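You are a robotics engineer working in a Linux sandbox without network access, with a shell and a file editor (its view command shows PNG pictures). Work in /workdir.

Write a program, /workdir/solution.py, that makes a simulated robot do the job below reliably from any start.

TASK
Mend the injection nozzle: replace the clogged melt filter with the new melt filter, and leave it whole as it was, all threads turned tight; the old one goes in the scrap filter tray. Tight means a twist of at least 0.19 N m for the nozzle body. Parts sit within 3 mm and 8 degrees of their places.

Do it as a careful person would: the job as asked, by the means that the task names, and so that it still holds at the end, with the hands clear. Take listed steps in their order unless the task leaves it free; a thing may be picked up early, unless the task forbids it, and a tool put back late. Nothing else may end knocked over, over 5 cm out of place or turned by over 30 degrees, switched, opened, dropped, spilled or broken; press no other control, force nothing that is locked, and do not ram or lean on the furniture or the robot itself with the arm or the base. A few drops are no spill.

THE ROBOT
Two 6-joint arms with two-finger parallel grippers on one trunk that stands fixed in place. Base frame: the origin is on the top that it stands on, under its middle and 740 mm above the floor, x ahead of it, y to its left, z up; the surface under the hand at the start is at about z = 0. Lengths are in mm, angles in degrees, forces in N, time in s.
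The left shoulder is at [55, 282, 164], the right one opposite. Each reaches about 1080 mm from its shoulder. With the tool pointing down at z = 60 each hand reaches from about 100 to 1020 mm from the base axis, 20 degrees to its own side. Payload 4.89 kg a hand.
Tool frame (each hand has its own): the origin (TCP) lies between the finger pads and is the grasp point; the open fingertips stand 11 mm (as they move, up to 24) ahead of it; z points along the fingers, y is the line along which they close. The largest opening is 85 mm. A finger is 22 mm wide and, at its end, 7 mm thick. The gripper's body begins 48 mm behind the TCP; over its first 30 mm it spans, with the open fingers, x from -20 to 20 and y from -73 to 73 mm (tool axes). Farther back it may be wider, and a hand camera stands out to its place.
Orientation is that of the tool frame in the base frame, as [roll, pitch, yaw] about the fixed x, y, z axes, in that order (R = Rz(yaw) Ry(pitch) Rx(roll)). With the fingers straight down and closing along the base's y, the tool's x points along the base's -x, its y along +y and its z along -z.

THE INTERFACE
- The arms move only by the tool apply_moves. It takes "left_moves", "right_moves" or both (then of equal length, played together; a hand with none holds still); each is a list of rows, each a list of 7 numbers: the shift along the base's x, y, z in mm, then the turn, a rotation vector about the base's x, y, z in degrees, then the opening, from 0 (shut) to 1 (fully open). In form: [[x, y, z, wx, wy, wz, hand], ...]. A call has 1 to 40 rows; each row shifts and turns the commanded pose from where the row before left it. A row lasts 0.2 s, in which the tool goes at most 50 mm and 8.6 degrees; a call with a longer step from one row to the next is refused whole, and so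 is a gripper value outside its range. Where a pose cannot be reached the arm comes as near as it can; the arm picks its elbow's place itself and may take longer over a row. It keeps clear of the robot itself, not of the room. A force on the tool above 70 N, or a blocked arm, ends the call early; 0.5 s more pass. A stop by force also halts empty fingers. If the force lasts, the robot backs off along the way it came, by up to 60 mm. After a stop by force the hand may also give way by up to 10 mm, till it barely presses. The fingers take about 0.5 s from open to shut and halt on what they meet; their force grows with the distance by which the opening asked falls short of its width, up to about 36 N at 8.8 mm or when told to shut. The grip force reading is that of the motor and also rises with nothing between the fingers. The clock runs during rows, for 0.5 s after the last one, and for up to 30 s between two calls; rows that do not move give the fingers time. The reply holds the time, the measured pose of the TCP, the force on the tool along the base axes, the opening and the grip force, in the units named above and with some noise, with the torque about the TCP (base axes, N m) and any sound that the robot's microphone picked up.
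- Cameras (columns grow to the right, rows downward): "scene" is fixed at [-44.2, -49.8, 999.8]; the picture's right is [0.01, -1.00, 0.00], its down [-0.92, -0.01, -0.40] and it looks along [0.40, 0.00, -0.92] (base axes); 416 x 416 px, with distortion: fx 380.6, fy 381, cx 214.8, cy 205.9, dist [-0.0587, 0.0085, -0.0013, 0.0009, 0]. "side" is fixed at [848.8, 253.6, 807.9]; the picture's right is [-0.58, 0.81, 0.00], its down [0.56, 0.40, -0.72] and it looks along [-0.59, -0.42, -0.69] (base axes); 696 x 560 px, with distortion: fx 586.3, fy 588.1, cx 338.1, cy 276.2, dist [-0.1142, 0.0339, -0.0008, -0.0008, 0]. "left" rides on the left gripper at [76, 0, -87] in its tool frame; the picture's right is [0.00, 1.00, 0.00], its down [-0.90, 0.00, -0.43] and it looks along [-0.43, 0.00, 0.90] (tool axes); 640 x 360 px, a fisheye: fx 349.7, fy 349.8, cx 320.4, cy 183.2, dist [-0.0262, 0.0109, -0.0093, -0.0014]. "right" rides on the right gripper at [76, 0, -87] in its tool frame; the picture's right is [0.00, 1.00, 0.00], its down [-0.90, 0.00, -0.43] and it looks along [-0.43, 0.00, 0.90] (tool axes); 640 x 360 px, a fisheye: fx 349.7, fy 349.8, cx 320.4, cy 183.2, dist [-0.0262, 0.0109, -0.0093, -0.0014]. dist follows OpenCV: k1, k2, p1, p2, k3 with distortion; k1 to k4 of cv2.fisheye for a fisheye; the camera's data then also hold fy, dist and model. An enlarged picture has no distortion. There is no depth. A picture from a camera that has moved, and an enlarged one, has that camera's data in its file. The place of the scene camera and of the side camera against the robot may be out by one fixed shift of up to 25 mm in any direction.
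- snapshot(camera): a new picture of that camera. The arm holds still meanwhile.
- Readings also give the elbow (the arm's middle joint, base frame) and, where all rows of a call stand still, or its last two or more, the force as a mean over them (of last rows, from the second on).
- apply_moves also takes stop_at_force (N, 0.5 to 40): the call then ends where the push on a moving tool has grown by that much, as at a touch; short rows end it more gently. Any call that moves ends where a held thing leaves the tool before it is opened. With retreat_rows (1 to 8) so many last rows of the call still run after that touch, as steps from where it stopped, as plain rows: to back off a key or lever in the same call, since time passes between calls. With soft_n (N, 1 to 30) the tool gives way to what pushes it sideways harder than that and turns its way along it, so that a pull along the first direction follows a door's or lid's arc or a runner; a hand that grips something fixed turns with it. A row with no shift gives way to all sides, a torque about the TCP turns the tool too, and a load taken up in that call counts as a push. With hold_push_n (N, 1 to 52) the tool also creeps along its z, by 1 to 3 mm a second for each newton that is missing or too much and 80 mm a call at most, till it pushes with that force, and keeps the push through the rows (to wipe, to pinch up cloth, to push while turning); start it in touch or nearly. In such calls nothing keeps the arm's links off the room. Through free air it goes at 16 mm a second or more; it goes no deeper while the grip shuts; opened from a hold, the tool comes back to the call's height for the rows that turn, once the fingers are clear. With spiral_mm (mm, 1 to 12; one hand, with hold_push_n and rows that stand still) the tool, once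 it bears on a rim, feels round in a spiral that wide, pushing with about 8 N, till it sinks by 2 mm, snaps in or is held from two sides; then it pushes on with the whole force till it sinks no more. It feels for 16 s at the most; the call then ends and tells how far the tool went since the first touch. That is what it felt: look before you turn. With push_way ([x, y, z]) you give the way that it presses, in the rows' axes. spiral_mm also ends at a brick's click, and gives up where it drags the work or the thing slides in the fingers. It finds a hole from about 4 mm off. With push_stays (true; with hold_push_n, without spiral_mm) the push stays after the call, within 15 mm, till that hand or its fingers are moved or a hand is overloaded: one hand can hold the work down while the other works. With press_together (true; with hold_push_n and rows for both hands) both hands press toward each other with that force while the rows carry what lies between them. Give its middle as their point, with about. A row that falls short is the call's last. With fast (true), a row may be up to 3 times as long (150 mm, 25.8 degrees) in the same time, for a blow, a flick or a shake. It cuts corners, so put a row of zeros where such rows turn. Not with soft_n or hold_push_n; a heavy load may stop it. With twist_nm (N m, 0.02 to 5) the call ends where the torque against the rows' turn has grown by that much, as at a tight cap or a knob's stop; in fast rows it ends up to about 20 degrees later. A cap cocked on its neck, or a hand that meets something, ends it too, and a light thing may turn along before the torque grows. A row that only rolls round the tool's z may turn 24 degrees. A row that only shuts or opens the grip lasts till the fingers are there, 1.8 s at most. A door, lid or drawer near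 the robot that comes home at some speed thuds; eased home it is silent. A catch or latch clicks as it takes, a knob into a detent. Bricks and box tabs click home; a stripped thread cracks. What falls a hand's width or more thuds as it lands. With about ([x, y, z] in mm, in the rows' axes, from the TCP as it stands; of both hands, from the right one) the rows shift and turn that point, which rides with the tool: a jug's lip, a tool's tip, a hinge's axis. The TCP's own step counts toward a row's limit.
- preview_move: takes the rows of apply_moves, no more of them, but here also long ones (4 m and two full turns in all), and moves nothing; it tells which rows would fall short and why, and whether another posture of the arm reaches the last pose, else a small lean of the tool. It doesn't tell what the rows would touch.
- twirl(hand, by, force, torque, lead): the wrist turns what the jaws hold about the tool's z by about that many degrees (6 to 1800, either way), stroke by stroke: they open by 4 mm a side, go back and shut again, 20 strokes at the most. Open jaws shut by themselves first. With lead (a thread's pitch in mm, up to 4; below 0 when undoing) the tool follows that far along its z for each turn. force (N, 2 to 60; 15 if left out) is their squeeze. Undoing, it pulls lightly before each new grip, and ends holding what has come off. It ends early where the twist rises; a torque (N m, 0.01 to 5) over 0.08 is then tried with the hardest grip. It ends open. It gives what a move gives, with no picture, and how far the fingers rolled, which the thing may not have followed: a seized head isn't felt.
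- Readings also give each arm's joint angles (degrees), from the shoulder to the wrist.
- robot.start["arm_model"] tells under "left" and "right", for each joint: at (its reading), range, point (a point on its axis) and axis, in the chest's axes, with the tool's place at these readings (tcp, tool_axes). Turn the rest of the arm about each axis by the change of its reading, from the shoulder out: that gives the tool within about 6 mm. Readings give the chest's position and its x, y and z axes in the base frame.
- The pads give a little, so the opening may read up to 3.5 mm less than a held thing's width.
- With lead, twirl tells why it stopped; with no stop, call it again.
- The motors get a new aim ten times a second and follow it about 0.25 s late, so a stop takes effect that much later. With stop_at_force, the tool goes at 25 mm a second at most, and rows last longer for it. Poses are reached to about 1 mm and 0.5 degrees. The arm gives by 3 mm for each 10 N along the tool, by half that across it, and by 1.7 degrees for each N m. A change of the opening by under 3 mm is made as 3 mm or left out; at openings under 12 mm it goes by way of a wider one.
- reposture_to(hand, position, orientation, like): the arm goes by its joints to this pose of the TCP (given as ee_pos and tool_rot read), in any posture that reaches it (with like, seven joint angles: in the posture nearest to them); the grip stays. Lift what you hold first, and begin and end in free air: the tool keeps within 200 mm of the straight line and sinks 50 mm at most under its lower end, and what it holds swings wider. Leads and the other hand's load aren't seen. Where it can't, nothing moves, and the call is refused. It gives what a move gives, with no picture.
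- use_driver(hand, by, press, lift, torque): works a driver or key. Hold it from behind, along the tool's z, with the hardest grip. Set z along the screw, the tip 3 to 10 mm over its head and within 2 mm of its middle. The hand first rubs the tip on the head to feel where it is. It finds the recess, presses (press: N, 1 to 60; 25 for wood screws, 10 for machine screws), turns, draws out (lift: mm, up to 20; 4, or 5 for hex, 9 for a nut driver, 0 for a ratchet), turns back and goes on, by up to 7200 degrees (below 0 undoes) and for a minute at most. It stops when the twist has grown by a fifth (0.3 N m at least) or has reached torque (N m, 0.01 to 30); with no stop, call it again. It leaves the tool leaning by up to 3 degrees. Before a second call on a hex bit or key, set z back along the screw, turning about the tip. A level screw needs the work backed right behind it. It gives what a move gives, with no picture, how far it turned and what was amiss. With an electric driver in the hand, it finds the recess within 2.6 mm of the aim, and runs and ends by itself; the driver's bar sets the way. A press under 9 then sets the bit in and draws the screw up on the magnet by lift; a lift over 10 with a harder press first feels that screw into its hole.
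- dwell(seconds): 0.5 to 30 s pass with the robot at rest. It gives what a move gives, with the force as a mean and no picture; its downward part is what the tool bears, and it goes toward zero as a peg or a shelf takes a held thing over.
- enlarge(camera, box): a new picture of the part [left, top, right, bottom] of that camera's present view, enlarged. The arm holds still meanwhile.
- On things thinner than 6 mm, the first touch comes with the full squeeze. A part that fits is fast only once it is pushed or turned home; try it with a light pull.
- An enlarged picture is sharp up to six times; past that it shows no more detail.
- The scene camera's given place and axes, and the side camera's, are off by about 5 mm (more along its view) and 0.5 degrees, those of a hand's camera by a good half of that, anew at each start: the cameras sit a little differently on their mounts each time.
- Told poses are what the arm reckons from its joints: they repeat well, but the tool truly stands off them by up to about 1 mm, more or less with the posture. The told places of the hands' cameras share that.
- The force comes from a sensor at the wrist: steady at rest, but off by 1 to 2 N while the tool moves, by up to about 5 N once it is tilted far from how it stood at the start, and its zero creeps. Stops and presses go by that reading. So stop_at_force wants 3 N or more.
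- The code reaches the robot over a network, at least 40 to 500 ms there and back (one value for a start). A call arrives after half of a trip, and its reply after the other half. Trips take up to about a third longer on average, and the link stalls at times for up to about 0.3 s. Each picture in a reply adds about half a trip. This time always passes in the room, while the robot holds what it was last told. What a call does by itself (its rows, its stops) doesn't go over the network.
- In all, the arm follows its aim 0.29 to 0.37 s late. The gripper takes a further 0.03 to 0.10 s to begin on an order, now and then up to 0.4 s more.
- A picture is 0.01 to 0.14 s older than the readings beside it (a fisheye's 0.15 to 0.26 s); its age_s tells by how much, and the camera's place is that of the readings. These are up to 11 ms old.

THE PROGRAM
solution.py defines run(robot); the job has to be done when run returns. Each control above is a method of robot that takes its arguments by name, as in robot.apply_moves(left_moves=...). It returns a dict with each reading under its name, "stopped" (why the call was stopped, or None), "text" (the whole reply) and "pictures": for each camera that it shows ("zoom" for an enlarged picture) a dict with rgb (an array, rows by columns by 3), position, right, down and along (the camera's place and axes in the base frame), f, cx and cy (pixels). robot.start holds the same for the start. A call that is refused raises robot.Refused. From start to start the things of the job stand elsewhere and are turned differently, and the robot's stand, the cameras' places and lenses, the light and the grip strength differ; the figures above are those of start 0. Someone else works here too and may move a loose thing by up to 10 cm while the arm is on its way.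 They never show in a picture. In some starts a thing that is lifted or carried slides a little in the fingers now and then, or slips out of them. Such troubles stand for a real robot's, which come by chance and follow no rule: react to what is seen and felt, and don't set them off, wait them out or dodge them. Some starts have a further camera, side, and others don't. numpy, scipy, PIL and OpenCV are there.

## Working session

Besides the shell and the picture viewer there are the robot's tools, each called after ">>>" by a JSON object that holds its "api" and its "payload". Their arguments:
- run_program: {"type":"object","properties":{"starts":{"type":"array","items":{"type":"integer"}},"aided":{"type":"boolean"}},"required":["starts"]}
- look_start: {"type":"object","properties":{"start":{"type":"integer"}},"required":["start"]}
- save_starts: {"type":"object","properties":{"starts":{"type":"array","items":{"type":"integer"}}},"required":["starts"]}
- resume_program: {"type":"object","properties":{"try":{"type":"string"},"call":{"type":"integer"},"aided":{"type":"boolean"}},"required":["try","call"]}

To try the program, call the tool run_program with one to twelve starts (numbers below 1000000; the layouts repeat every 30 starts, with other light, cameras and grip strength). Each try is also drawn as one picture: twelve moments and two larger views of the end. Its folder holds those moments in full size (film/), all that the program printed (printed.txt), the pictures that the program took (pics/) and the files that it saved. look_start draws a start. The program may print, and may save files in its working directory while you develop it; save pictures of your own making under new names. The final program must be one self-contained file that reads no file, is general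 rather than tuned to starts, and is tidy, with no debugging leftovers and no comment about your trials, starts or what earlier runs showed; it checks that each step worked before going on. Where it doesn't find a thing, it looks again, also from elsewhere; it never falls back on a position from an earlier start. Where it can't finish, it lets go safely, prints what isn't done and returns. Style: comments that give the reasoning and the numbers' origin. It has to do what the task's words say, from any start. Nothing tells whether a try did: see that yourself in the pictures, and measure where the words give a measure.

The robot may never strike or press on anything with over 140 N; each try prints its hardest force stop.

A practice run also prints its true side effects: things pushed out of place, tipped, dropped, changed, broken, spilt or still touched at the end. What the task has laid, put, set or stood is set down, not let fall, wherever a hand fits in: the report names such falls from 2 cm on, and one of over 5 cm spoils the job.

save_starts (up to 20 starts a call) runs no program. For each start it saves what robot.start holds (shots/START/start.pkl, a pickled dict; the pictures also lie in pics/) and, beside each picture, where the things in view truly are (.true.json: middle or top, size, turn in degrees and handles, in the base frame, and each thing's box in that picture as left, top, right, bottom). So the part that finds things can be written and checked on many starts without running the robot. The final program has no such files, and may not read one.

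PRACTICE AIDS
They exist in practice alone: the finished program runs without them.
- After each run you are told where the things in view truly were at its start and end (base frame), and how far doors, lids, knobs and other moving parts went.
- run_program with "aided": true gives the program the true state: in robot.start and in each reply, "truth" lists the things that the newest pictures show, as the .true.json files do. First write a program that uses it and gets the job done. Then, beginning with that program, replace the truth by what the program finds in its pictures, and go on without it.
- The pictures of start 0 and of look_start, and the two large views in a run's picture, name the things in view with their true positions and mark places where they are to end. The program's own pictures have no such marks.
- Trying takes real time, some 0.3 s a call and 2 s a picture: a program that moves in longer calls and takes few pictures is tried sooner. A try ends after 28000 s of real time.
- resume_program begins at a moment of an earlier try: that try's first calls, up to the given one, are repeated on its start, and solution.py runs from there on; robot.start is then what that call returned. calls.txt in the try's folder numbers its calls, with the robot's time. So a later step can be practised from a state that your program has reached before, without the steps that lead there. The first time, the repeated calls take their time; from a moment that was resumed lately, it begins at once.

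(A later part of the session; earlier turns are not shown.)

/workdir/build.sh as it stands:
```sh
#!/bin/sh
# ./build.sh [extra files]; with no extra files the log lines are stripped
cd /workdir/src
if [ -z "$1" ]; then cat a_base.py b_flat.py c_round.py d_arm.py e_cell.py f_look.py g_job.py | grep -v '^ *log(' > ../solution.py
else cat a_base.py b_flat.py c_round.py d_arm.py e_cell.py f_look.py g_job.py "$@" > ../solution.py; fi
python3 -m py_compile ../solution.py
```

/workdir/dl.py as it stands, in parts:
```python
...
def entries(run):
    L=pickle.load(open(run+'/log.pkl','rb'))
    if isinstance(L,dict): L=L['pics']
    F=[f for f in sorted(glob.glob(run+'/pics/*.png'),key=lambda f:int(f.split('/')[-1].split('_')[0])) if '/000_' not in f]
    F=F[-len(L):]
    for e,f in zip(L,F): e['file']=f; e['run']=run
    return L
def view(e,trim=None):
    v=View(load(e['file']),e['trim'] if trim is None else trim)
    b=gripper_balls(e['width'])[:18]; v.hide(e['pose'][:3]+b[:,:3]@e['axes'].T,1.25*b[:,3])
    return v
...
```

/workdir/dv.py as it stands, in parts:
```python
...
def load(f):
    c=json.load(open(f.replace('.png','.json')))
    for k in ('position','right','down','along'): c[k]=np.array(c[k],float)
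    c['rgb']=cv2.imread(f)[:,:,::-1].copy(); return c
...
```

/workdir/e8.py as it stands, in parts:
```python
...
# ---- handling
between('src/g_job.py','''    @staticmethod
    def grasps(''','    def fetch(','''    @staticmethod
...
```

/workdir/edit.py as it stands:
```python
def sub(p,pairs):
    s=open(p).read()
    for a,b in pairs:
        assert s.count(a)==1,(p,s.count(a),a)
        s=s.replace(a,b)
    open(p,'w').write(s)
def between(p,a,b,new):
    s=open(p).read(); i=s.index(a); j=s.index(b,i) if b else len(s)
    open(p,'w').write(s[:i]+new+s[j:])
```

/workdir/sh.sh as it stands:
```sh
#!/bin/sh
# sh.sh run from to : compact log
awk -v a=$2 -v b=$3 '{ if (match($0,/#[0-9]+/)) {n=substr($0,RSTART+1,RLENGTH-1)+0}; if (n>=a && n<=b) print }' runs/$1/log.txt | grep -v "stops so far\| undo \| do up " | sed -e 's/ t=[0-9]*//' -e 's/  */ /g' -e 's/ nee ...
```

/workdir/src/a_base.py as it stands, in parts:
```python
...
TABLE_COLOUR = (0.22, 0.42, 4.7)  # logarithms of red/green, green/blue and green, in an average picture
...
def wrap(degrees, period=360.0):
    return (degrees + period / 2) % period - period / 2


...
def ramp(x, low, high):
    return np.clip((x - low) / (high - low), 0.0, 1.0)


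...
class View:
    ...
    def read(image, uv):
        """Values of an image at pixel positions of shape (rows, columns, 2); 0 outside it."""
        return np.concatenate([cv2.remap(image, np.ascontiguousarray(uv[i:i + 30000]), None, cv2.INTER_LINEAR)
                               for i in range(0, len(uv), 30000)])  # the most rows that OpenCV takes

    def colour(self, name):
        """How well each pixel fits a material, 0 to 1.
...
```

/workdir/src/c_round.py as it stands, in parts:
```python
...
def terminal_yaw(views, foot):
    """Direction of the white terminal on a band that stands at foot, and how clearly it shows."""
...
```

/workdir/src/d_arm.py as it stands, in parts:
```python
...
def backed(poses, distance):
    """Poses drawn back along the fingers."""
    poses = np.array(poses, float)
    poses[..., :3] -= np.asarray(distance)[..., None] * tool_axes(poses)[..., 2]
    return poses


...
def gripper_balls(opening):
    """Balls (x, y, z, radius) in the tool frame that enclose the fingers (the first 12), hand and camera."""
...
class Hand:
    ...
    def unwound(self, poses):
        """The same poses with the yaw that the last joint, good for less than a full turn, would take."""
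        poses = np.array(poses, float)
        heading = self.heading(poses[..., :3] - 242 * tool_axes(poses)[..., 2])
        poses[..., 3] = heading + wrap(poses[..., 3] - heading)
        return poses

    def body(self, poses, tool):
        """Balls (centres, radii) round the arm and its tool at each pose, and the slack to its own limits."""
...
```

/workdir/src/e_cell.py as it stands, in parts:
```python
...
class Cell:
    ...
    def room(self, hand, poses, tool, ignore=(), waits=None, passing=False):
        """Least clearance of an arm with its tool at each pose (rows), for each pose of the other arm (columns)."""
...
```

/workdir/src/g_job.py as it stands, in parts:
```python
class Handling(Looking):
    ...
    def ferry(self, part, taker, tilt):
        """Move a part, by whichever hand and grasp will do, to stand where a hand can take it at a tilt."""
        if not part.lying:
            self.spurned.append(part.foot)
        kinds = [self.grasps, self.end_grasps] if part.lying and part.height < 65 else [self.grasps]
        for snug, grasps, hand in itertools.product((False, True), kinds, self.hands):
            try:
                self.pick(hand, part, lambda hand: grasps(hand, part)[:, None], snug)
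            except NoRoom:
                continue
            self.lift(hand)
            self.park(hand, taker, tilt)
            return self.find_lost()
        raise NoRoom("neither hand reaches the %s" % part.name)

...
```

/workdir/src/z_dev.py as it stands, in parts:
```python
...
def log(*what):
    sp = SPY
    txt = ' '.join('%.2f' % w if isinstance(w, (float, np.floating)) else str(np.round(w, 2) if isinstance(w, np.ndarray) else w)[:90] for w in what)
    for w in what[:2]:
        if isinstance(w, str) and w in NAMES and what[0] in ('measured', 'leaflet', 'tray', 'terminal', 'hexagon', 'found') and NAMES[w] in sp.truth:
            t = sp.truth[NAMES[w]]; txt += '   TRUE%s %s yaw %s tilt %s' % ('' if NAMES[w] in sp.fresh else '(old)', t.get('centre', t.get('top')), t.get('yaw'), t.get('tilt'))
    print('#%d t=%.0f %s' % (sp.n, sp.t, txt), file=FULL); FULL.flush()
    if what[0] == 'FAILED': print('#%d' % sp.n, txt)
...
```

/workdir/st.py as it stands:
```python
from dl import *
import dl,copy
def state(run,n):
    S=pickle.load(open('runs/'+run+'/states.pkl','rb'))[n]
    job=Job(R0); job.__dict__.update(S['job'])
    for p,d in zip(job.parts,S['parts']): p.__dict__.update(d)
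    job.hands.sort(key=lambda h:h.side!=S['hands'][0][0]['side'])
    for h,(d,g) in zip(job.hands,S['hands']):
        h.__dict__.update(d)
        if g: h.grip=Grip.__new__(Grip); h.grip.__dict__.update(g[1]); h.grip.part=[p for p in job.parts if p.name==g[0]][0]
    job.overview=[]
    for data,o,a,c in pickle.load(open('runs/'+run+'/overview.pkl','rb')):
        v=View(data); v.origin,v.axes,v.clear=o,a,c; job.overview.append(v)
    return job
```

```bash
cd /workdir && ./sh.sh 031_start48 92 140 | grep -v burnt | cut -c1-170 | head -24; ./sh.sh 031_start48 225 250 | grep -v burnt| cut -c1-170; echo; ./sh.sh 033_start36 85 200 t| grep -v burnt| cut -c1-140; echo; ./sh.sh 034_start41 165 200 | grep -v burnt| cut -c1-140
```

```text
#92 STEP take_off_body
#103 leaflet [409. 13.2 266.2] tray [ 64.1 176.9 116.2] block [ 190.3 -238.7 90. ] TRUE [405, 6, 133] yaw -93 tilt 0
#103 candidates [286.1 112.4 17.5 75. 0. 0.4] [211.1 -67.6 63. 0. 90. 0.2] [211.1 -13.6 63. 0. 90. 0.2]
#109 found nozzle body [286.8 109.9 17.3 76.4 -4.2] 0.43 TRUE [288, 111, 19] yaw 169 tilt 94
#109 STEP scrap_old_filter
#113 measured clogged filter [199.7 -40.4 42. ] 0.53 off [0.6 0.1 0. ] TRUE [200, -40, 65] yaw -90 tilt 0
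#116 took clogged filter 18.10 [ 0.3 0.1 -0.3 0. 0.3] [0.4 1.8 0. ]
#117 lifted clogged filter [ 0. -0.4 -1. ] 18.10 None
#120 tray [ 64.1 176.9 116.2] 0.57 known [ 64.1 176.9 116.2] 0.62 TRUE [66, 177, 4] yaw -62 tilt None
#122 lowered clogged filter -0.10 [ 51.1 169.7 46.6 30. 0.5] [-0.4 -0.2 0.6] 17.70 True
#125 measured clogged filter [ 50. 169.4 4. ] 0.67 off [-0.8 -0.1 0. ] TRUE [51, 170, 27] yaw -29 tilt 0
#125 STEP fit_new_filter
#129 measured new filter [ 193. -137.5 0. ] 0.46 off [0.1 0. 0. ] TRUE [194, -137, 23] yaw 80 tilt 0
#132 took new filter 17.70 [-0. 0.5 -0.1 -0. 0.1] [-0.7 -0.1 0.4]
#133 lifted new filter [-0.5 0. -1. ] 17.70 None
#138 lowered new filter -0.10 [199.5 -40.3 84.8 33.2 0.4] [ 0.1 -0.1 0.8] 17.70 True
#232 measured nozzle body [199.2 -40.7 40. ] 0.67 off [ 0.1 -0.1 0. ] TRUE [200, -40, 85] yaw -32 tilt 0
#232 hexagon 57.50 0.57 was 49.90 TRUE [200, -40, 85] yaw -32 tilt 0
#232 tight 0.28
#232 STEP slide_on_band
#236 measured heater band [127.5 55.1 0. ] 0.05 off [ 3.1 -9. 0. ] TRUE [123, -25, 16] yaw -97 tilt 0
#236 FAILED slide_on_band the heater band is not where it was
#246 leaflet [409. 13.2 266.2] tray [ 64.1 176.9 116.2] block [ 190.3 -238.7 90. ] TRUE [405, 6, 133] yaw -93 tilt 0
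#246 candidates [124.1 -25.6 16. 0. 90. 0.6] [319.1 109.4 21.5 180. 0. 0.2] [313.1 58.4 21.5 345. 0. 0.2]

#85 STEP scrap_old_filter
#87 travel left [ 270.3 81.6 299.5 -158.5 0.2] room 12.00
#90 travel left [270.4 81.6 299.3 -38.4 -0. ] room 12.00
#93 travel left [270.5 81.5 299. 81.6 -0.3] room 12.00
#96 leaflet [457. -35. 282.5] tray [132.6 189.5 82.5] block [ 238.9 -138. 90. ] TRUE [454, -36, 133] yaw -77 tilt 0
#96 candidates [190.1 176.5 9. 60. 0. 0.3]
#96 travel left [190.1 176.5 149. 87.2 0. ] room 12.00
#99 travel left [190.1 176.5 149. -62.8 0. ] room 12.00
#102 found clogged filter [189.3 175.7 9.1 242.2 -0.4] 0.48 TRUE [190, 176, 9] yaw -27 tilt 90
#103 travel left [ 188.4 173.9 88. -117.8 0. ] room 12.00
#109 FAILED scrap_old_filter the clogged filter is not where it was
#110 travel left [ 270.3 81.6 299.5 -158.5 0.2] room 12.00
#113 travel left [270.4 81.6 299.3 -38.4 -0. ] room 12.00
#116 travel left [270.5 81.5 299. 81.6 -0.3] room 12.00
#119 leaflet [457. -35. 282.5] tray [132.6 189.5 82.5] block [ 238.9 -138. 90. ] TRUE [454, -36, 133] yaw -77 tilt 0
#119 candidates [193.1 176.5 9. 240. 0. 0.3]
#119 travel left [193.1 176.5 149. 87.5 0. ] room 12.00
#122 travel left [193.1 176.5 149. -62.5 0. ] room 12.00
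#125 found clogged filter [189.2 175.4 9. 242.8 1.6] 0.48 TRUE [190, 176, 9] yaw -27 tilt 90
#126 travel left [190.2 177.2 88. 62.8 0. ] room 12.00
#132 FAILED scrap_old_filter the clogged filter is not where it was
#133 travel left [ 270.3 81.6 299.5 -158.5 0.2] room 12.00
#136 travel left [270.4 81.6 299.3 -38.4 -0. ] room 12.00
#139 travel left [270.5 81.5 299. 81.6 -0.3] room 12.00
#142 leaflet [457. -35. 282.5] tray [132.6 189.5 82.5] block [ 238.9 -138. 90. ] TRUE [454, -36, 133] yaw -77 tilt 0
#142 candidates [193.1 176.5 9. 240. 0. 0.3]
#142 travel left [193.1 176.5 149. 87.5 0. ] room 12.00
#145 travel left [193.1 176.5 149. -62.5 0. ] room 12.00
#148 found clogged filter [189.6 175.4 8.2 242.8 1.6] 0.46 TRUE [190, 176, 9] yaw -27 tilt 90
#149 travel right [214.4 223.5 70.2 62.8 45. ] room 12.00
#149 travel left [530. 286. 440. 0. 0.] room 12.00
#157 FAILED scrap_old_filter the clogged filter is not where it was
#158 travel left [ 270.3 81.6 299.5 -158.5 0.2] room 12.00
#158 travel right [ 530. -286. 440. 0. 0.] room 12.00
#163 travel left [270.4 81.6 299.3 -38.4 -0. ] room 12.00
#166 travel left [270.5 81.5 299. 81.6 -0.3] room 12.00
#169 leaflet [457. -35. 282.5] tray [132.6 189.5 82.5] block [ 238.9 -138. 90. ] TRUE [454, -36, 133] yaw -77 tilt 0
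#169 candidates [193.1 176.5 9. 240. 0. 0.3]
#169 travel left [193.1 176.5 149. 87.5 0. ] room 12.00
#172 travel left [193.1 176.5 149. -62.5 0. ] room 12.00
#175 found clogged filter [189.6 175.7 8.4 242.8 0.3] 0.46 TRUE [190, 176, 9] yaw -27 tilt 90
#176 travel left [195. 173. 88. -27.2 0. ] room 12.00
#182 took clogged filter 46.10 [-0.2 0.2 0. -0.2 -0.2] [0. 0.2 0.3]
#183 lifted clogged filter [ 0.1 -0.2 -0.9] 46.10 None
#183 travel left [145.1 -90.5 50. 39.5 -0.2] room 8.00
#188 travel left [ 270.3 81.6 299.5 -158.5 0.2] room 12.00
#191 travel left [270.4 81.6 299.3 -38.4 -0. ] room 12.00
#194 travel left [270.5 81.5 299. 81.6 -0.3] room 12.00
#197 leaflet [457. -35. 282.5] tray [132.6 189.5 82.5] block [ 238.9 -138. 90. ] TRUE [454, -36, 133] yaw -77 tilt 0
#197 candidates [139.1 -93.5 9. 135. 0. 0.2]
#197 travel left [139.1 -93.5 149. 53.7 0. ] room 12.00
#200 travel left [139.1 -93.5 149. -96.3 0. ] room 12.00

#165 measured clogged filter [719.8 -20.5 0. ] 0.73 off [ 4.6 -0.2 0. ] TRUE [717, -19, 23] yaw -150 tilt 180
#168 took clogged filter 17.60 [ 0.1 -0.1 0.6 -0. -0.1] [-0.1 -0.4 -0.2]
#169 lifted clogged filter [-0.5 -0.1 -1.3] 17.60 None
#172 tray [960.8 -24.9 101.2] 0.70 known [960.8 -22.4 101.2] 0.77 TRUE [958, -23, 4] yaw 100 tilt None
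#174 lowered clogged filter 0.10 [946.7 -25.1 47.7 16.3 -19.9] [-0.1 -0.4 0.4] 17.60 True
#177 measured clogged filter [946.5 -26.2 4. ] 0.71 off [ 0. -1. 0.] TRUE [943, -25, 27] yaw -155 tilt 180
#177 STEP fit_new_filter
#181 measured new filter [940.8 180.1 0. ] 0.12 off [10.2 11.1 0. ] TRUE [950, 196, 9] yaw -37 tilt 90
#181 FAILED fit_new_filter the new filter is not where it was
#193 leaflet [579. 282.5 76.2] tray [960.8 -22.4 101.2] block [858.3 387.6 90. ] TRUE [582, 279, 133] yaw 76 tilt 0
#193 candidates [949.8 199.1 9. 45. 0. 0.3] [ 979.8 -238.9 9. 90. 0. 0.3] [ 976.8 -196.9 9. 90. 0. 0.2]
#200 found new filter [951.6 195.6 7. 53.8 0.6] 0.47 TRUE [950, 196, 9] yaw -37 tilt 90
```

```bash
cd /workdir && cat > tr.py <<'E'
import sys,pickle
L=pickle.load(open('runs/%s/log.pkl'%sys.argv[1],'rb')); last={}
for e in L:
    for k,t in e['truth'].items():
        if k in ('parts bin','sealing ring','brass bush','scrap filter tray') or len(sys.argv)>2 and not any(a in k for a in sys.argv[2:]): continue
        v=(t.get('centre',t.get('top')),t.get('tilt'))
        if k not in last or max(abs(a-b) for a,b in zip(v[0],last[k][0]))>3: print(e['n'],k,v,t['yaw']); last[k]=v
E
python3 tr.py 034_start41 new clog; python3 tr.py 030_start41 new; ./sh.sh 034_start41 91 165 t | grep -v burnt | cut -c1-120 | grep -v "299\.\|300\."
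```

```text
96 new melt filter ([950.0, 196.0, 9.0], 90) -37.0
96 clogged melt filter ([962.0, 104.0, 9.0], 90) 179.0
130 clogged melt filter ([730.0, 12.0, 9.0], 90) -38.0
159 clogged melt filter ([717.0, -19.0, 23.0], 180) -150.0
172 clogged melt filter ([943.0, -25.0, 72.0], 180) -155.0
177 clogged melt filter ([943.0, -25.0, 27.0], 180) -155.0
216 new melt filter ([793.0, 316.0, 9.0], 90) -118.0
259 new melt filter ([939.0, 403.0, 9.0], 90) 22.0
299 new melt filter ([791.0, 310.0, 23.0], 0) -54.0
315 new melt filter ([850.0, 190.0, 65.0], 0) -63.0
3 new melt filter ([930.0, 169.0, 23.0], 0) -81.0
98 new melt filter ([950.0, 196.0, 9.0], 90) -37.0
#91 STEP scrap_old_filter
#102 leaflet [579. 282.5 76.2] tray [960.8 -22.4 101.2] block [858.3 387.6 90. ] TRUE [582, 279, 133] yaw 76 tilt 0
#102 candidates [961.8 106.1 9. 90. 0. 0.3] [ 928.8 -124.9 9. 255. 0. 0.1] [ 967.8 -169.9 23. 0. 90. 0.1]
#102 travel left [946.3 151.4 140.6 108.9 20. ] room 12.00
#102 travel right [ 530. -286. 440. 0. 0.] room 12.00
#108 travel left [ 922. 79.5 140.6 -146.1 20. ] room 10.81
#112 found clogged filter [963. 104.1 11.7 269.2 1. ] 0.56 TRUE [962, 104, 9] yaw 179 tilt 90
#113 travel right [906.3 104.9 65.9 179.2 50. ] room 12.00
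#113 travel left [530. 286. 440. 0. 0.] room 12.00
#120 took clogged filter 46.10 [ 0.2 -0.2 0.2 0.2 0. ] [-1.1 0.4 -0.7]
#121 lifted clogged filter [-1.2 0.4 -1.9] 46.10 None
#121 travel right [730.8 10.1 50. -37. 50. ] room 9.02
#136 leaflet [579. 282.5 76.2] tray [960.8 -22.4 101.2] block [858.3 387.6 90. ] TRUE [582, 279, 133] yaw 76 tilt 0
#136 candidates [742.8 28.1 23. 0. 90. 0.3]
#136 travel left [742.8 28.1 163. 100. 0. ] room 12.00
#136 travel right [ 530. -286. 440. 0. 0.] room 8.00
#141 travel left [742.8 28.1 163. -50. 0. ] room 12.00
#144 found clogged filter [729.8 12.3 9. 232.6 -0.2] 0.44 TRUE [730, 12, 9] yaw -38 tilt 90
#145 travel left [755.4 45.9 76.6 52.6 36. ] room 12.00
#151 took clogged filter 18.00 [-0.2 0.3 0.2 0. -0.1] [ 2.1 -0.9 -0.5]
#152 lifted clogged filter [ 1.4 0. -0.5] 18.00 None
#152 parking clogged filter [ 728. -4.8 31.1 -129.1 -54.1]
#152 travel left [ 728. -4.8 45.1 -129.1 -54.1] room 8.00
#156 lowered clogged filter 1.26 [ 728.7 -4.7 31.4 -129.4 -54. ] [ 1.1 -0.9 1. ] 18.00 True
#159 measured clogged filter [715.2 -20.3 0. ] 0.64 off [-1.2 -0.6 0. ] TRUE [717, -19, 23] yaw -150 tilt 180
#160 travel right [691.9 -29.4 111.6 21.3 -20. ] room 12.00
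#160 travel left [530. 286. 440. 0. 0.] room 12.00
#165 measured clogged filter [719.8 -20.5 0. ] 0.73 off [ 4.6 -0.2 0. ] TRUE [717, -19, 23] yaw -150 tilt 180
```

```bash
cd /workdir && ./sh.sh 034_start41 200 300 t | grep -v "burnt\|leaflet" | cut -c1-130 | grep -v "299\.\|300\."; cat > e9.py <<'E'
from edit import *
sub('src/g_job.py',[('''        kinds = [self.grasps, self.end_grasps] if part.lying and part.height < 65 else [self.grasps]
        for snug, grasps, hand in itertools.product((False, True), kinds, self.hands):
''','''        by_ends = [(self.end_grasps, False), (self.end_grasps, True)] if part.lying and part.height < 65 else []
        for (grasps, snug), hand in itertools.product([(self.grasps, False), *by_ends, (self.grasps, True)], self.hands):
''')])
E
python3 e9.py;  ./build.sh z_dev.py z_res.py
```

```text
#200 found new filter [951.6 195.6 7. 53.8 0.6] 0.47 TRUE [950, 196, 9] yaw -37 tilt 90
#201 travel left [937.4 206. 84.4 143.8 20. ] room 12.00
#207 took new filter 46.10 [ 0.5 -0.3 0.3 0.1 0. ] [-0.5 0.3 0.1]
#208 lifted new filter [ 0. 0.1 -1.2] 46.10 None
#208 travel left [790.8 310.1 50. 61.9 19.9] room 11.61
#222 candidates [ 994.8 -235.9 9. 90. 0. 0.3] [ 970.8 -205.9 9. 75. 0. 0.2] [793.8 313.1 9. 150. 0. 0.2]
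#222 travel left [907. -93.6 208.2 121.7 40. ] room 12.00
#222 travel right [ 530. -286. 440. 0. 0.] room 12.00
#227 travel left [907. -93.6 208.2 121.7 40. ] room 12.00
#230 found new filter [ 991.8 -252.7 21.7 0. 90. ] 0.01 TRUE [793, 316, 9] yaw -118 tilt 90
#230 travel left [ 855.5 -145.8 234.2 -27.5 -30. ] room 12.00
#234 travel left [ 875. -118. 234.2 -42.5 -30. ] room 12.00
#237 found new filter [ 962.4 -198. 24.3 0. 90. ] 0.01 TRUE [793, 316, 9] yaw -118 tilt 90
#237 travel left [793.8 313.1 149. -12.9 0. ] room 12.00
#240 travel left [793.8 313.1 149. 137.1 0. ] room 12.00
#243 found new filter [793.8 315.5 8.8 152.4 -1. ] 0.42 TRUE [793, 316, 9] yaw -118 tilt 90
#244 travel left [811.2 306.4 83.5 152.4 -22.5] room 12.00
#249 took new filter 18.00 [-0.2 0.1 0.5 0. -0.1] [ 0.7 0.2 -0.1]
#250 lifted new filter [ 1.2 0.7 -1.7] 18.00 None
#250 travel left [940.8 400.1 50. -67.5 -22.8] room 12.00
#265 candidates [1024.8 283.1 23. 0. 90. 0.2] [805.8 -16.9 23. 0. 90. 0.2] [934.8 403.1 9. 105. 0. 0.2]
#265 travel left [991. 317.1 154.6 134.8 20. ] room 12.00
#268 travel left [ 983.2 259.3 154.6 -150.2 20. ] room 12.00
#272 found new filter [1019.4 303.8 21. 0. 90. ] 0.01 TRUE [939, 403, 9] yaw 22 tilt 90
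#272 travel left [ 805.8 -16.9 163. -171.4 0. ] room 12.00
#275 travel left [805.8 -16.9 163. -21.4 0. ] room 12.00
#278 found new filter [822.4 0.6 21.3 0. 90. ] 0.02 TRUE [939, 403, 9] yaw 22 tilt 90
#278 travel left [934.8 403.1 149. 7.7 0. ] room 12.00
#281 travel left [ 934.8 403.1 149. -142.3 0. ] room 12.00
#284 found new filter [938.1 403.1 11.7 293.2 1.2] 0.50 TRUE [939, 403, 9] yaw 22 tilt 90
#285 travel left [916.8 452.9 70.2 113.2 45. ] room 10.68
#291 took new filter 17.60 [-0.3 0.2 0.3 0.3 0.4] [-0.2 0.2 1. ]
#292 lifted new filter [-0.4 0.5 -0.5] 17.60 None
#292 parking new filter [791.4 291.8 35.4 91.9 -44.6]
#292 travel left [791.4 291.8 49.4 91.9 -44.6] room 12.00
#296 lowered new filter 0.58 [791.9 291.6 35. 91.7 -44.4] [ 0.4 -0.6 -0.2] 17.60 True
#299 measured new filter [791.9 311. 0. ] 0.55 off [0.5 1.1 0. ] TRUE [791, 310, 23] yaw -54 tilt 0
#300 travel left [791.9 311. 116. 92. 0. ] room 12.00
```

>>> {"api": "resume_program", "payload": {"try": "030_start30", "call": 108, "aided": true}}

```text
start 30: the program ran to its end; ended at 610 s after 163 calls; force stops 0; side effects: none; picture: runs/035_start30/film.png
truly, at the start (base frame, mm): new melt filter middle [313.0, 41.0, 23.0], turned -177.0 degrees; heater band middle [297.0, -40.0, 78.0], turned -90.0 degrees; nozzle body middle [300.0, -40.0, 85.0], turned -90.0 degrees; scrap top [205.0, 104.0, 4.0], turned -79.0 degrees; nozzle leaflet middle [468.0, -115.0, 133.0], turned -96.0 degrees; brass bush middle [576.0, 440.0, 15.0], turned 180.0 degrees; filter block middle [290.0, -240.0, 9.0], turned -90.0 degrees; parts bin middle [650.0, 480.0, 60.0], turned -89.0 degrees; brass bush middle [574.0, 479.0, 15.0], turned 180.0 degrees; brass bush middle [574.0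, 520.0, 15.0], turned 180.0 degrees; brass bush middle [626.0, 522.0, 15.0], turned 180.0 degrees; parts bin middle [650.0, -560.0, 60.0], turned -89.0 degrees
truly, at the end (base frame, mm): new melt filter middle [300.0, -40.0, 65.0], turned 176.0 degrees; heater band middle [298.0, -40.0, 78.0], turned -90.0 degrees; nozzle body middle [300.0, -40.0, 85.0], turned 25.0 degrees; clogged melt filter middle [206.0, 112.0, 27.0], turned 159.0 degrees; scrap top [204.0, 111.0, 4.0], turned -75.0 degrees
resuming 030_start30 108 off 0.4
```

>>> {"api": "resume_program", "payload": {"try": "030_start45", "call": 141, "aided": true}}

```text
start 45: the program ran to its end; ended at 618 s after 104 calls; force stops 0; side effects: none; picture: runs/036_start45/film.png
truly, at the start (base frame, mm): new melt filter middle [856.0, 92.0, 23.0], turned 145.0 degrees; heater band middle [853.0, 190.0, 78.0], turned 90.0 degrees; nozzle body middle [850.0, 190.0, 85.0], turned 90.0 degrees; scrap top [869.0, -53.0, 4.0], turned 94.0 degrees; nozzle leaflet middle [669.0, 132.0, 133.0], turned 93.0 degrees; parts bin middle [500.0, -330.0, 60.0], turned 91.0 degrees; brass bush middle [574.0, -290.0, 15.0], turned 0.0 degrees; brass bush middle [576.0, -329.0, 15.0], turned 0.0 degrees; parts bin middle [500.0, 710.0, 60.0], turned 91.0 degrees
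truly, at the end (base frame, mm): new melt filter middle [850.0, 190.0, 65.0], turned 156.0 degrees; heater band middle [853.0, 190.0, 78.0], turned 91.0 degrees; nozzle body middle [850.0, 190.0, 85.0], turned 91.0 degrees; clogged melt filter middle [868.0, -54.0, 27.0], turned 72.0 degrees; scrap top [869.0, -55.0, 4.0], turned 94.0 degrees; parts bin middle [500.0, -330.0, 60.0], turned 91.0 degrees; nozzle leaflet middle [669.0, 132.0, 133.0], turned 93.0 degrees; brass bush middle [574.0, -290.0, 15.0], turned 0.0 degrees; brass bush middle [576.0, -329.0, 15.0], turned 0.0 degrees; brass bush middle [524.0, -372.0, 15.0], turned 0.0 degrees; brass bush middle [576.0, -371.0, 15.0], turned 0.0 degrees
resuming 030_start45 141 off 0.4
```

>>> {"api": "resume_program", "payload": {"try": "030_start35", "call": 76, "aided": true}}

```text
start 35: the program ran to its end; ended at 374 s after 102 calls; force stops 0; side effects: none; picture: runs/037_start35/film.png
truly, at the start (base frame, mm): new melt filter middle [719.0, 412.0, 23.0], turned 17.0 degrees; heater band middle [853.0, 190.0, 78.0], turned 90.0 degrees; nozzle body middle [850.0, 190.0, 85.0], turned 90.0 degrees; scrap top [988.0, 38.0, 4.0], turned 112.0 degrees; nozzle leaflet middle [626.0, 151.0, 133.0], turned 110.0 degrees; parts bin middle [500.0, 710.0, 60.0], turned 91.0 degrees; parts bin middle [500.0, -330.0, 60.0], turned 91.0 degrees
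truly, at the end (base frame, mm): new melt filter middle [850.0, 190.0, 65.0], turned 3.0 degrees; heater band middle [852.0, 190.0, 78.0], turned 91.0 degrees; nozzle body middle [850.0, 190.0, 85.0], turned 94.0 degrees; clogged melt filter middle [991.0, 37.0, 27.0], turned 64.0 degrees; scrap top [988.0, 38.0, 4.0], turned 112.0 degrees; nozzle leaflet middle [626.0, 151.0, 133.0], turned 110.0 degrees; parts bin middle [500.0, -330.0, 60.0], turned 91.0 degrees; brass bush middle [574.0, -290.0, 15.0], turned 0.0 degrees; brass bush middle [576.0, -329.0, 15.0], turned 0.0 degrees; brass bush middle [524.0, -372.0, 15.0], turned 0.0 degrees; brass bush middle [576.0, -371.0, 15.0], turned 0.0 degrees
resuming 030_start35 76 off 0.5
```

>>> {"api": "resume_program", "payload": {"try": "030_start55", "call": 252, "aided": true}}

```text
start 55: the program ran to its end; ended at 666 s after 70 calls; force stops 0; side effects: none; picture: runs/038_start55/film.png
truly, at the start (base frame, mm): new melt filter middle [222.0, -381.0, 23.0], turned 104.0 degrees; heater band middle [297.0, -140.0, 78.0], turned -90.0 degrees; nozzle body middle [300.0, -140.0, 85.0], turned -90.0 degrees; scrap top [213.0, 96.0, 4.0], turned -102.0 degrees; sealing ring middle [591.0, -632.0, 8.0], turned 180.0 degrees; sealing ring middle [589.0, -686.0, 8.0], turned 180.0 degrees; nozzle leaflet middle [494.0, -180.0, 133.0], turned -78.0 degrees; parts bin middle [650.0, -660.0, 60.0], turned -89.0 degrees; sealing ring middle [651.0, -632.0, 8.0], turned 180.0 degrees; filter block middle [290.0, -340.0, 9.0], turned -90.0 degrees; sealing ring middle [649.0, -688.0, 8.0], turned 180.0 degrees
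truly, at the end (base frame, mm): 
resuming 030_start55 252 off 0.7
#267 FAILED slide_on_band the heater band does not go home
#276 FAILED slide_on_band the heater band did not stay where it was put
#304 FAILED slide_on_band the band's terminal is not in sight
```

>>> {"api": "resume_program", "payload": {"try": "029_start125", "call": 87, "aided": true}}

```text
start 125: the program ran to its end; ended at 2041 s after 905 calls; force stops 0; side effects: none; picture: runs/039_start125/film.png
truly, at the start (base frame, mm): new melt filter middle [719.0, 412.0, 23.0], turned 17.0 degrees; heater band middle [853.0, 190.0, 78.0], turned 90.0 degrees; nozzle body middle [850.0, 190.0, 85.0], turned 90.0 degrees; scrap top [988.0, 38.0, 4.0], turned 112.0 degrees; nozzle leaflet middle [626.0, 151.0, 133.0], turned 110.0 degrees; parts bin middle [500.0, 710.0, 60.0], turned 91.0 degrees; parts bin middle [500.0, -330.0, 60.0], turned 91.0 degrees; sealing ring middle [559.0, 682.0, 8.0], turned 0.0 degrees
truly, at the end (base frame, mm): new melt filter middle [719.0, 412.0, 23.0], turned 17.0 degrees; heater band middle [853.0, 56.0, 16.0], turned 84.0 degrees; nozzle body middle [760.0, 281.0, 45.0], turned 136.0 degrees; clogged melt filter middle [744.0, 372.0, 9.0], turned -158.0 degrees; scrap top [988.0, 38.0, 4.0], turned 112.0 degrees; filter block middle [860.0, 390.0, 9.0], turned 90.0 degrees; nozzle leaflet middle [626.0, 151.0, 133.0], turned 110.0 degrees; sealing ring middle [559.0, 682.0, 8.0], turned 0.0 degrees; parts bin middle [500.0, -330.0, 60.0], turned 91.0 degrees; brass bush middle [574.0, -290.0, 15.0], turned 0.0 degrees; brass bush middle [576.0, -329.0, 15.0], turned 0.0 degrees; sealing ring middle [560.0, 736.0, 8.0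], turned 0.0 degrees; brass bush middle [524.0, -372.0, 15.0], turned 0.0 degrees; brass bush middle [576.0, -371.0, 15.0], turned 0.0 degrees; scrap filter tray middle [988.0, 38.0, 13.0], turned 112.0 degrees; parts bin middle [500.0, 710.0, 60.0], turned 91.0 degrees
resuming 029_start125 87 off 0.4
#216 FAILED scrap_old_filter the clogged filter cannot be taken as it has to be
#329 FAILED scrap_old_filter the clogged filter cannot be taken as it has to be
#441 FAILED scrap_old_filter the clogged filter cannot be taken as it has to be
#549 FAILED scrap_old_filter the clogged filter cannot be taken as it has to be
#657 FAILED scrap_old_filter the clogged filter cannot be taken as it has to be
#770 FAILED scrap_old_filter the clogged filter cannot be taken as it has to be
#883 FAILED scrap_old_filter the clogged filter cannot be taken as it has to be
#992 FAILED scrap_old_filter the clogged filter cannot be taken as it has to be
Not done: the clogged filter cannot be taken as it has to be
```

```bash
cd /workdir && ./sh.sh 039_start125 87 220 t | grep -v "burnt\|leaflet" | cut -c1-130 | grep -v "299\.\|300\."| head -60; ./sh.sh 038_start55 260 330 | grep -v "burnt\|leaflet" | cut -c1-130
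```

```text
#87 STEP scrap_old_filter
#89 travel right [ 530. -286. 440. 0. 0.] room 12.00
#100 candidates [886. 170.6 21. 90. 0. 0.3]
#100 travel left [886. 170.6 161. 112.1 0. ] room 12.00
#103 travel left [886. 170.6 161. -37.9 0. ] room 12.00
#106 found clogged filter [888.5 170.9 25.9 272. 19.4] 0.30 TRUE [888, 170, 21] yaw 0 tilt 90
#107 travel left [883.7 170.8 111.5 2. -10. ] room 12.00
#112 took clogged filter 46.10 [ 0.3 -0.1 0.4 0.2 -0.1] [-0.2 -0.3 0.5]
#113 lifted clogged filter [ 0.1 -0.4 -1.1] 46.10 None
#113 travel left [745. 371.6 50. 142.2 -10.2] room 8.00
#127 candidates [751. 365.6 9. 45. 0. 0.4]
#127 travel left [751. 365.6 149. 126.6 0. ] room 12.00
#130 travel left [751. 365.6 149. -23.4 0. ] room 12.00
#133 found clogged filter [750.9 367.6 9.4 231. -2. ] 0.44 TRUE [751, 367, 9] yaw -40 tilt 90
#134 travel left [ 749.6 366. 88. -129. 0. ] room 12.00
#139 took clogged filter 17.90 [-0.1 -0.2 0.3 -0.4 0.4] [-0.5 -0.2 1.2]
#140 lifted clogged filter [ 0. -0.4 -1.3] 17.90 None
#140 travel left [745. 371.6 50. 112.2 0.4] room 12.00
#154 candidates [748. 368.6 9. 105. 0. 0.3]
#154 travel left [748. 368.6 149. 126.9 0. ] room 12.00
#157 travel left [748. 368.6 149. -23.1 0. ] room 12.00
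#160 found clogged filter [748. 369.4 8.2 292.6 0.2] 0.51 TRUE [748, 369, 9] yaw -158 tilt 90
#161 travel left [748.8 367.6 88. -67.4 0. ] room 12.00
#166 took clogged filter 17.60 [ 0.2 -0.1 0.3 -0. 0. ] [-0.4 -0.5 1. ]
#167 lifted clogged filter [-0.5 -0.8 -1.4] 17.60 None
#167 travel left [745. 371.6 50. 112.2 0. ] room 12.00
#181 candidates [748. 368.6 9. 105. 0. 0.3]
#181 travel left [748. 368.6 149. 126.9 0. ] room 12.00
#184 travel left [748. 368.6 149. -23.1 0. ] room 12.00
#187 found clogged filter [745.4 371.6 8.7 292.4 0.4] 0.47 TRUE [745, 371, 9] yaw 22 tilt 90
#188 travel left [746.1 369.7 88. -67.6 0. ] room 12.00
#195 took clogged filter 17.60 [ 0.1 -0.4 0.2 -0.1 -0.2] [ 0.1 -0.6 0.4]
#196 lifted clogged filter [-0.5 -0.6 -1. ] 17.60 None
#196 travel left [745. 371.6 50. -67.8 -0.2] room 12.00
#210 candidates [742. 374.6 9. 105. 0. 0.3]
#210 travel left [742. 374.6 149. 127.5 0. ] room 12.00
#213 travel left [742. 374.6 149. -22.5 0. ] room 12.00
#216 found clogged filter [744.4 374.4 8.8 292.6 0.2] 0.48 TRUE [744, 373, 9] yaw 22 tilt 90
#216 FAILED scrap_old_filter the clogged filter cannot be taken as it has to be
#217 travel left [745.2 372.5 88. -67.4 0. ] room 12.00
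#260 took heater band 42.80 [ 0.3 -0.2 0.1 0. 0.1] [-0.6 -0.3 0.2]
#261 lifted heater band [ 0.7 -0.2 -1.2] 42.80 None
#267 lowered heater band 66.20 [ 297.1 -145.4 154.3 0.3 0.7] [-2.9 -2.7 0.9] 42.50 True
#267 FAILED slide_on_band the heater band does not go home
#269 lifted heater band [ 0.3 0.2 -1.4] 42.50 None
#269 parking heater band [223.9 -36. 27.1 5.9 0.1]
#273 lowered heater band 6.00 [224.1 -36.3 32.1 5.7 0.2] [ 0.6 -0.5 0.4] 42.50 True
#276 measured heater band [233.8 -44.5 0. ] 0.09 off [ 9.4 -8.2 0. ] TRUE [188, -49, 16] yaw 157 tilt 0
#276 FAILED slide_on_band the heater band did not stay where it was put
#286 candidates [185.2 -50.9 16. 0. 90. 0.6] [ 410.2 -251.9 21.5 30. 0. 0.2] [ -21.8 -452.9 21.5 135. 0. 0.2]
#292 found heater band [185.8 -52.1 14.9 0. 90. ] 0.58 TRUE [188, -49, 16] yaw 157 tilt 0
#295 terminal 68.00 0.08 TRUE [188, -49, 16] yaw 157 tilt 0
#298 terminal 69.00 0.07 TRUE [188, -49, 16] yaw 157 tilt 0
#301 terminal 68.00 0.08 TRUE [188, -49, 16] yaw 157 tilt 0
#304 terminal 69.00 0.07 TRUE [188, -49, 16] yaw 157 tilt 0
#304 FAILED slide_on_band the band's terminal is not in sight
#308 measured heater band [186. -51.6 0. ] 0.55 off [0.1 0.5 0. ] TRUE [188, -49, 16] yaw 157 tilt 0
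#308 terminal 69.00 0.09 was 69.00 TRUE [188, -49, 16] yaw 157 tilt 0
#311 took heater band 42.80 [ 0.2 -0.3 -0.1 -0. -0.3] [0.9 0.4 0. ]
#312 lifted heater band [ 0. -0.1 -2.5] 42.80 None
#317 lowered heater band 0.20 [ 300.5 -140.2 88.1 0.2 -0.4] [ 0.4 -0.3 0.3] 42.80 True
#320 measured heater band [ 299. -141.3 62. ] 0.59 off [-0.2 -0.4 0. ] TRUE [188, -49, 16] yaw 157 tilt 0
#320 terminal 179.00 0.86 was 180.20 TRUE [188, -49, 16] yaw 157 tilt 0
#320 band yaw 179.00 180.00
#320 STEP stand_clear
END calls 322 real 168 cpu 13 MB 252
```

View /workdir/runs/038_start55/film.png

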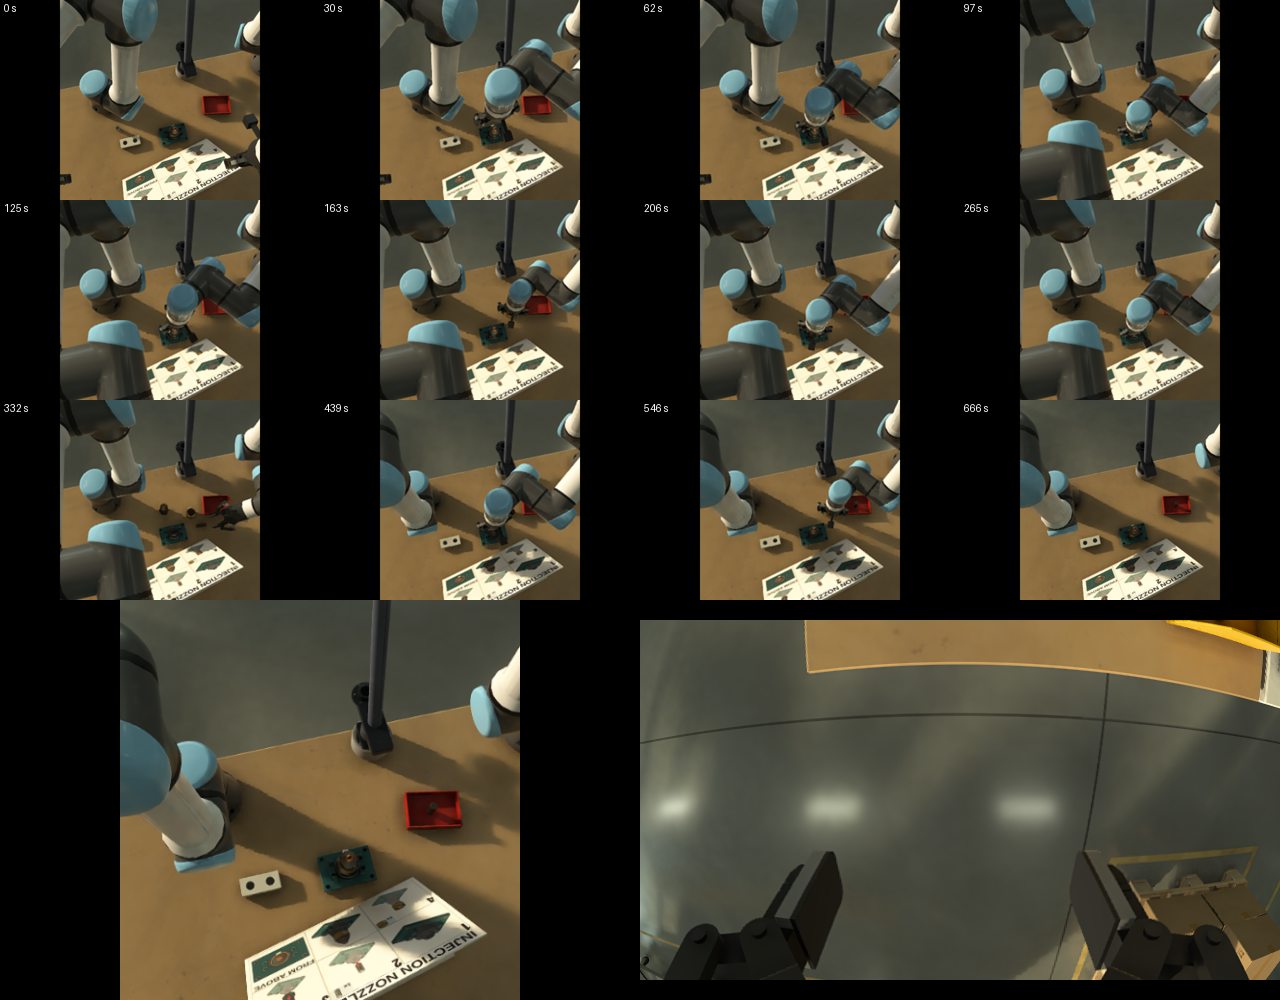

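```bash
cd /workdir && cat > w4.py <<'E'
from st import *
L=[e for e in entries('runs/038_start55') if e['n'] in (295,298,308,320)]
V=[view(e) for e in L]
for v in V: v.colour('white'); print(v.table)
cv2.imwrite('v/a.png',np.vstack([np.hstack([cv2.resize(v.rgb[:,:,::-1],(400,400)) for v in V]),np.hstack([cv2.resize(cv2.cvtColor((v.colour('white')*255).astype(np.uint8),cv2.COLOR_GRAY2BGR),(400,400)) for v in V])]))
j=state('039_start125',216); h=j.hands[0]; p=j.old
print(p.foot,p.axis,j.body.foot,j.new.foot,j.block,j.leaflet)
G=j.grasps(h,p); tool=np.vstack([gripper_balls(18)[:12],gripper_balls(38)])
for g in h.unwound(G)[:16:2]: print(g, j.room(h,np.array([g,backed(g,70)]),tool,[p]).max(1))
E
python3 w4.py
```

```text
[np.float32(0.24128437), np.float32(0.49377823), np.float32(4.866296)]
[np.float32(0.23872662), np.float32(0.49249268), np.float32(4.9964867)]
[np.float32(0.23310566), np.float32(0.47933912), np.float32(5.0369506)]
[np.float32(0.21018934), np.float32(0.4709189), np.float32(4.4412947)]
[735.55 395.58   9.  ] [ 0.38 -0.92  0.  ] [759.44 281.81   0.  ] [719.29 412.95   0.  ] [858.74 389.05  90.  ] [628.5  148.   108.75]
[748.62 364.19  27.06 -67.4   45.  ] [-27.75 -13.07]
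[748.62 364.19  27.06 112.6  -45.  ] [-27.75 -13.07]
[748.62 364.19  29.56 -67.4   45.  ] [-25.25 -10.57]
[748.62 364.19  29.56 112.6  -45.  ] [-25.25 -10.57]
[747.1  367.84  28.17 -67.4   36.  ] [-25.46  -0.71]
[747.1  367.84  28.17 112.6  -36.  ] [-14.89  -0.71]
[747.1  367.84  30.67 -67.4   36.  ] [-24.93   1.5 ]
[747.1  367.84  30.67 112.6  -36.  ] [-12.42   1.5 ]
```

View /workdir/v/a.png

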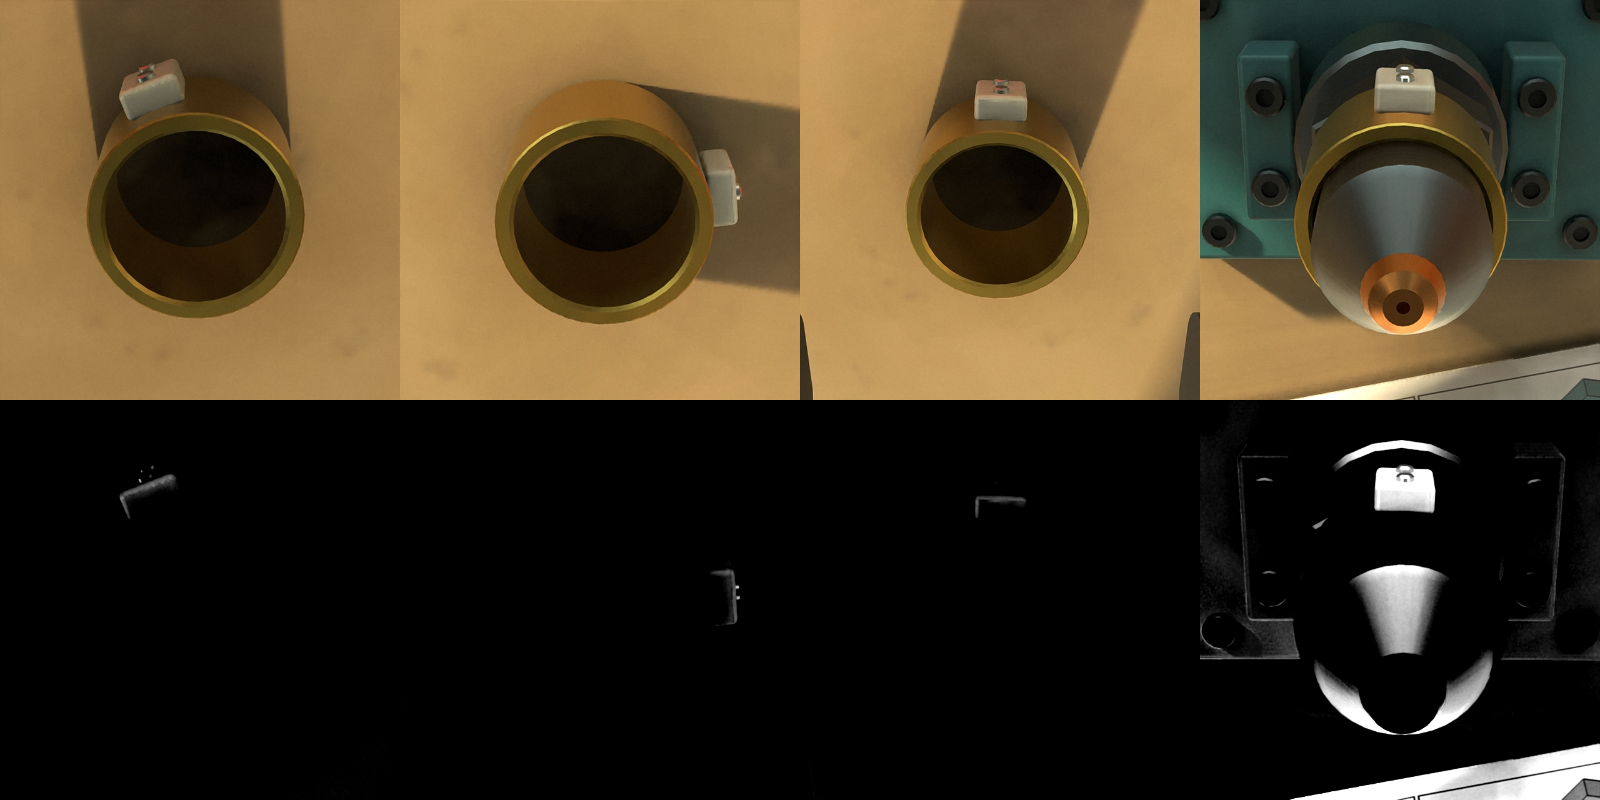

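```bash
cd /workdir && cat > w7.py <<'E'
from st import *
import re,os
rows=[]
def white(v,lo,hi):
    v.colour('white')
    r,g,b=np.log(cv2.GaussianBlur(v.rgb.astype(np.float32),(0,0),0.8)+6).transpose(2,0,1)
    rg0,gb0,g0=v.table; rg,gb=r-g-rg0+.28,g-b-gb0+.45
    v.maps['white']=ramp(b-g0+gb0,lo,hi)*ramp(-np.abs(rg+gb-0.2),-0.5,-0.3)
VAR=[(0.1,0.8),(-0.3,0.8),(-0.6,1.0),(-0.6,1.4),(-1.0,1.0)]
for d in sorted(glob.glob('runs/02[4-9]*')+glob.glob('runs/03*')):
    try: L=entries(d); T=open(d+'/log.txt').read()
    except Exception: continue
    M={int(m[1]):np.array(m[2].split(),float) for m in re.finditer(r'#(\d+) t=\d+ measured heater band \[(.*?)\] 0\.[3-9]',T)}
    tab=list(TABLE_COLOUR)
    for e in L:
        if 'by' not in e: continue
        if e['n'] in M and e['name']=='enlarge' or e['name']=='snapshot':
            v=view(e); v.table=tab; v.colour('white')
            if e['name']=='snapshot': continue
            out=[]
            for lo,hi in VAR:
                white(v,lo,hi); y,s=terminal_yaw([v],M[e['n']]); out+= [wrap(y-e['parts']['heater band'][2]),s]
            rel=wrap(e['parts']['heater band'][2]-e['pose'][3]-180)
            rows.append((d[5:],e['n'],M[e['n']][2],rel,*out))
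pickle.dump(rows,open('v/term.pkl','wb'))
E
timeout 570 python3 w7.py; cat > w8.py <<'E'
import pickle,numpy as np
np.set_printoptions(precision=2,suppress=True,linewidth=200)
R=pickle.load(open('v/term.pkl','rb')); A=np.array([r[2:] for r in R]); print(len(A))
for name,sel in (('fixture facing',(A[:,0]>30)&(abs(A[:,1])<60)),('table facing',(A[:,0]<30)&(abs(A[:,1])<60)),('fixture away',(A[:,0]>30)&(abs(A[:,1])>120)),('table away',(A[:,0]<30)&(abs(A[:,1])>120))):
    print(name,sel.sum())
    for k in range(5):
        e,s=A[sel,2+2*k],A[sel,3+2*k]; ok=abs(e)<15
        print('  ',k,'good',ok.sum(),'scores',np.percentile(s[ok],[0,5,50]) if ok.any() else '', 'err50/95',np.percentile(abs(e[ok]),[50,95]) if ok.any() else '','bad scores',np.sort(s[~ok])[::-1][:5])
E
python3 w8.py
```

```text
212
fixture facing 100
   0 good 99 scores [0.38 0.54 0.78] err50/95 [0.7  3.73] bad scores [0.13]
   1 good 99 scores [0.6  0.7  0.85] err50/95 [0.8  4.02] bad scores [0.19]
   2 good 99 scores [0.6  0.67 0.76] err50/95 [0.9  4.02] bad scores [0.2]
   3 good 99 scores [0.48 0.53 0.61] err50/95 [0.9  4.02] bad scores [0.16]
   4 good 99 scores [0.65 0.68 0.74] err50/95 [1.   4.02] bad scores [0.24]
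table facing 108
   0 good 105 scores [0.1  0.68 0.82] err50/95 [0.3 2. ] bad scores [0.05 0.05 0.05]
   1 good 105 scores [0.38 0.79 0.88] err50/95 [0.3 2.4] bad scores [0.06 0.06 0.06]
   2 good 105 scores [0.45 0.73 0.8 ] err50/95 [0.3 2.4] bad scores [0.06 0.06 0.06]
   3 good 105 scores [0.36 0.58 0.64] err50/95 [0.3 2.4] bad scores [0.05 0.05 0.05]
   4 good 105 scores [0.55 0.78 0.84] err50/95 [0.3 2.4] bad scores [0.06 0.06 0.06]
fixture away 2
   0 good 1 scores [0.18 0.18 0.18] err50/95 [0.3 0.3] bad scores [0.02]
   1 good 1 scores [0.34 0.34 0.34] err50/95 [0.7 0.7] bad scores [0.12]
   2 good 1 scores [0.36 0.36 0.36] err50/95 [1.7 1.7] bad scores [0.15]
   3 good 1 scores [0.29 0.29 0.29] err50/95 [1.7 1.7] bad scores [0.12]
   4 good 1 scores [0.43 0.43 0.43] err50/95 [1.7 1.7] bad scores [0.24]
table away 2
   0 good 1 scores [0.02 0.02 0.02] err50/95 [1. 1.] bad scores [0.]
   1 good 1 scores [0.03 0.03 0.03] err50/95 [1. 1.] bad scores [0.01]
   2 good 1 scores [0.03 0.03 0.03] err50/95 [1. 1.] bad scores [0.02]
   3 good 1 scores [0.02 0.02 0.02] err50/95 [1. 1.] bad scores [0.02]
   4 good 1 scores [0.03 0.03 0.03] err50/95 [1. 1.] bad scores [0.03]
```

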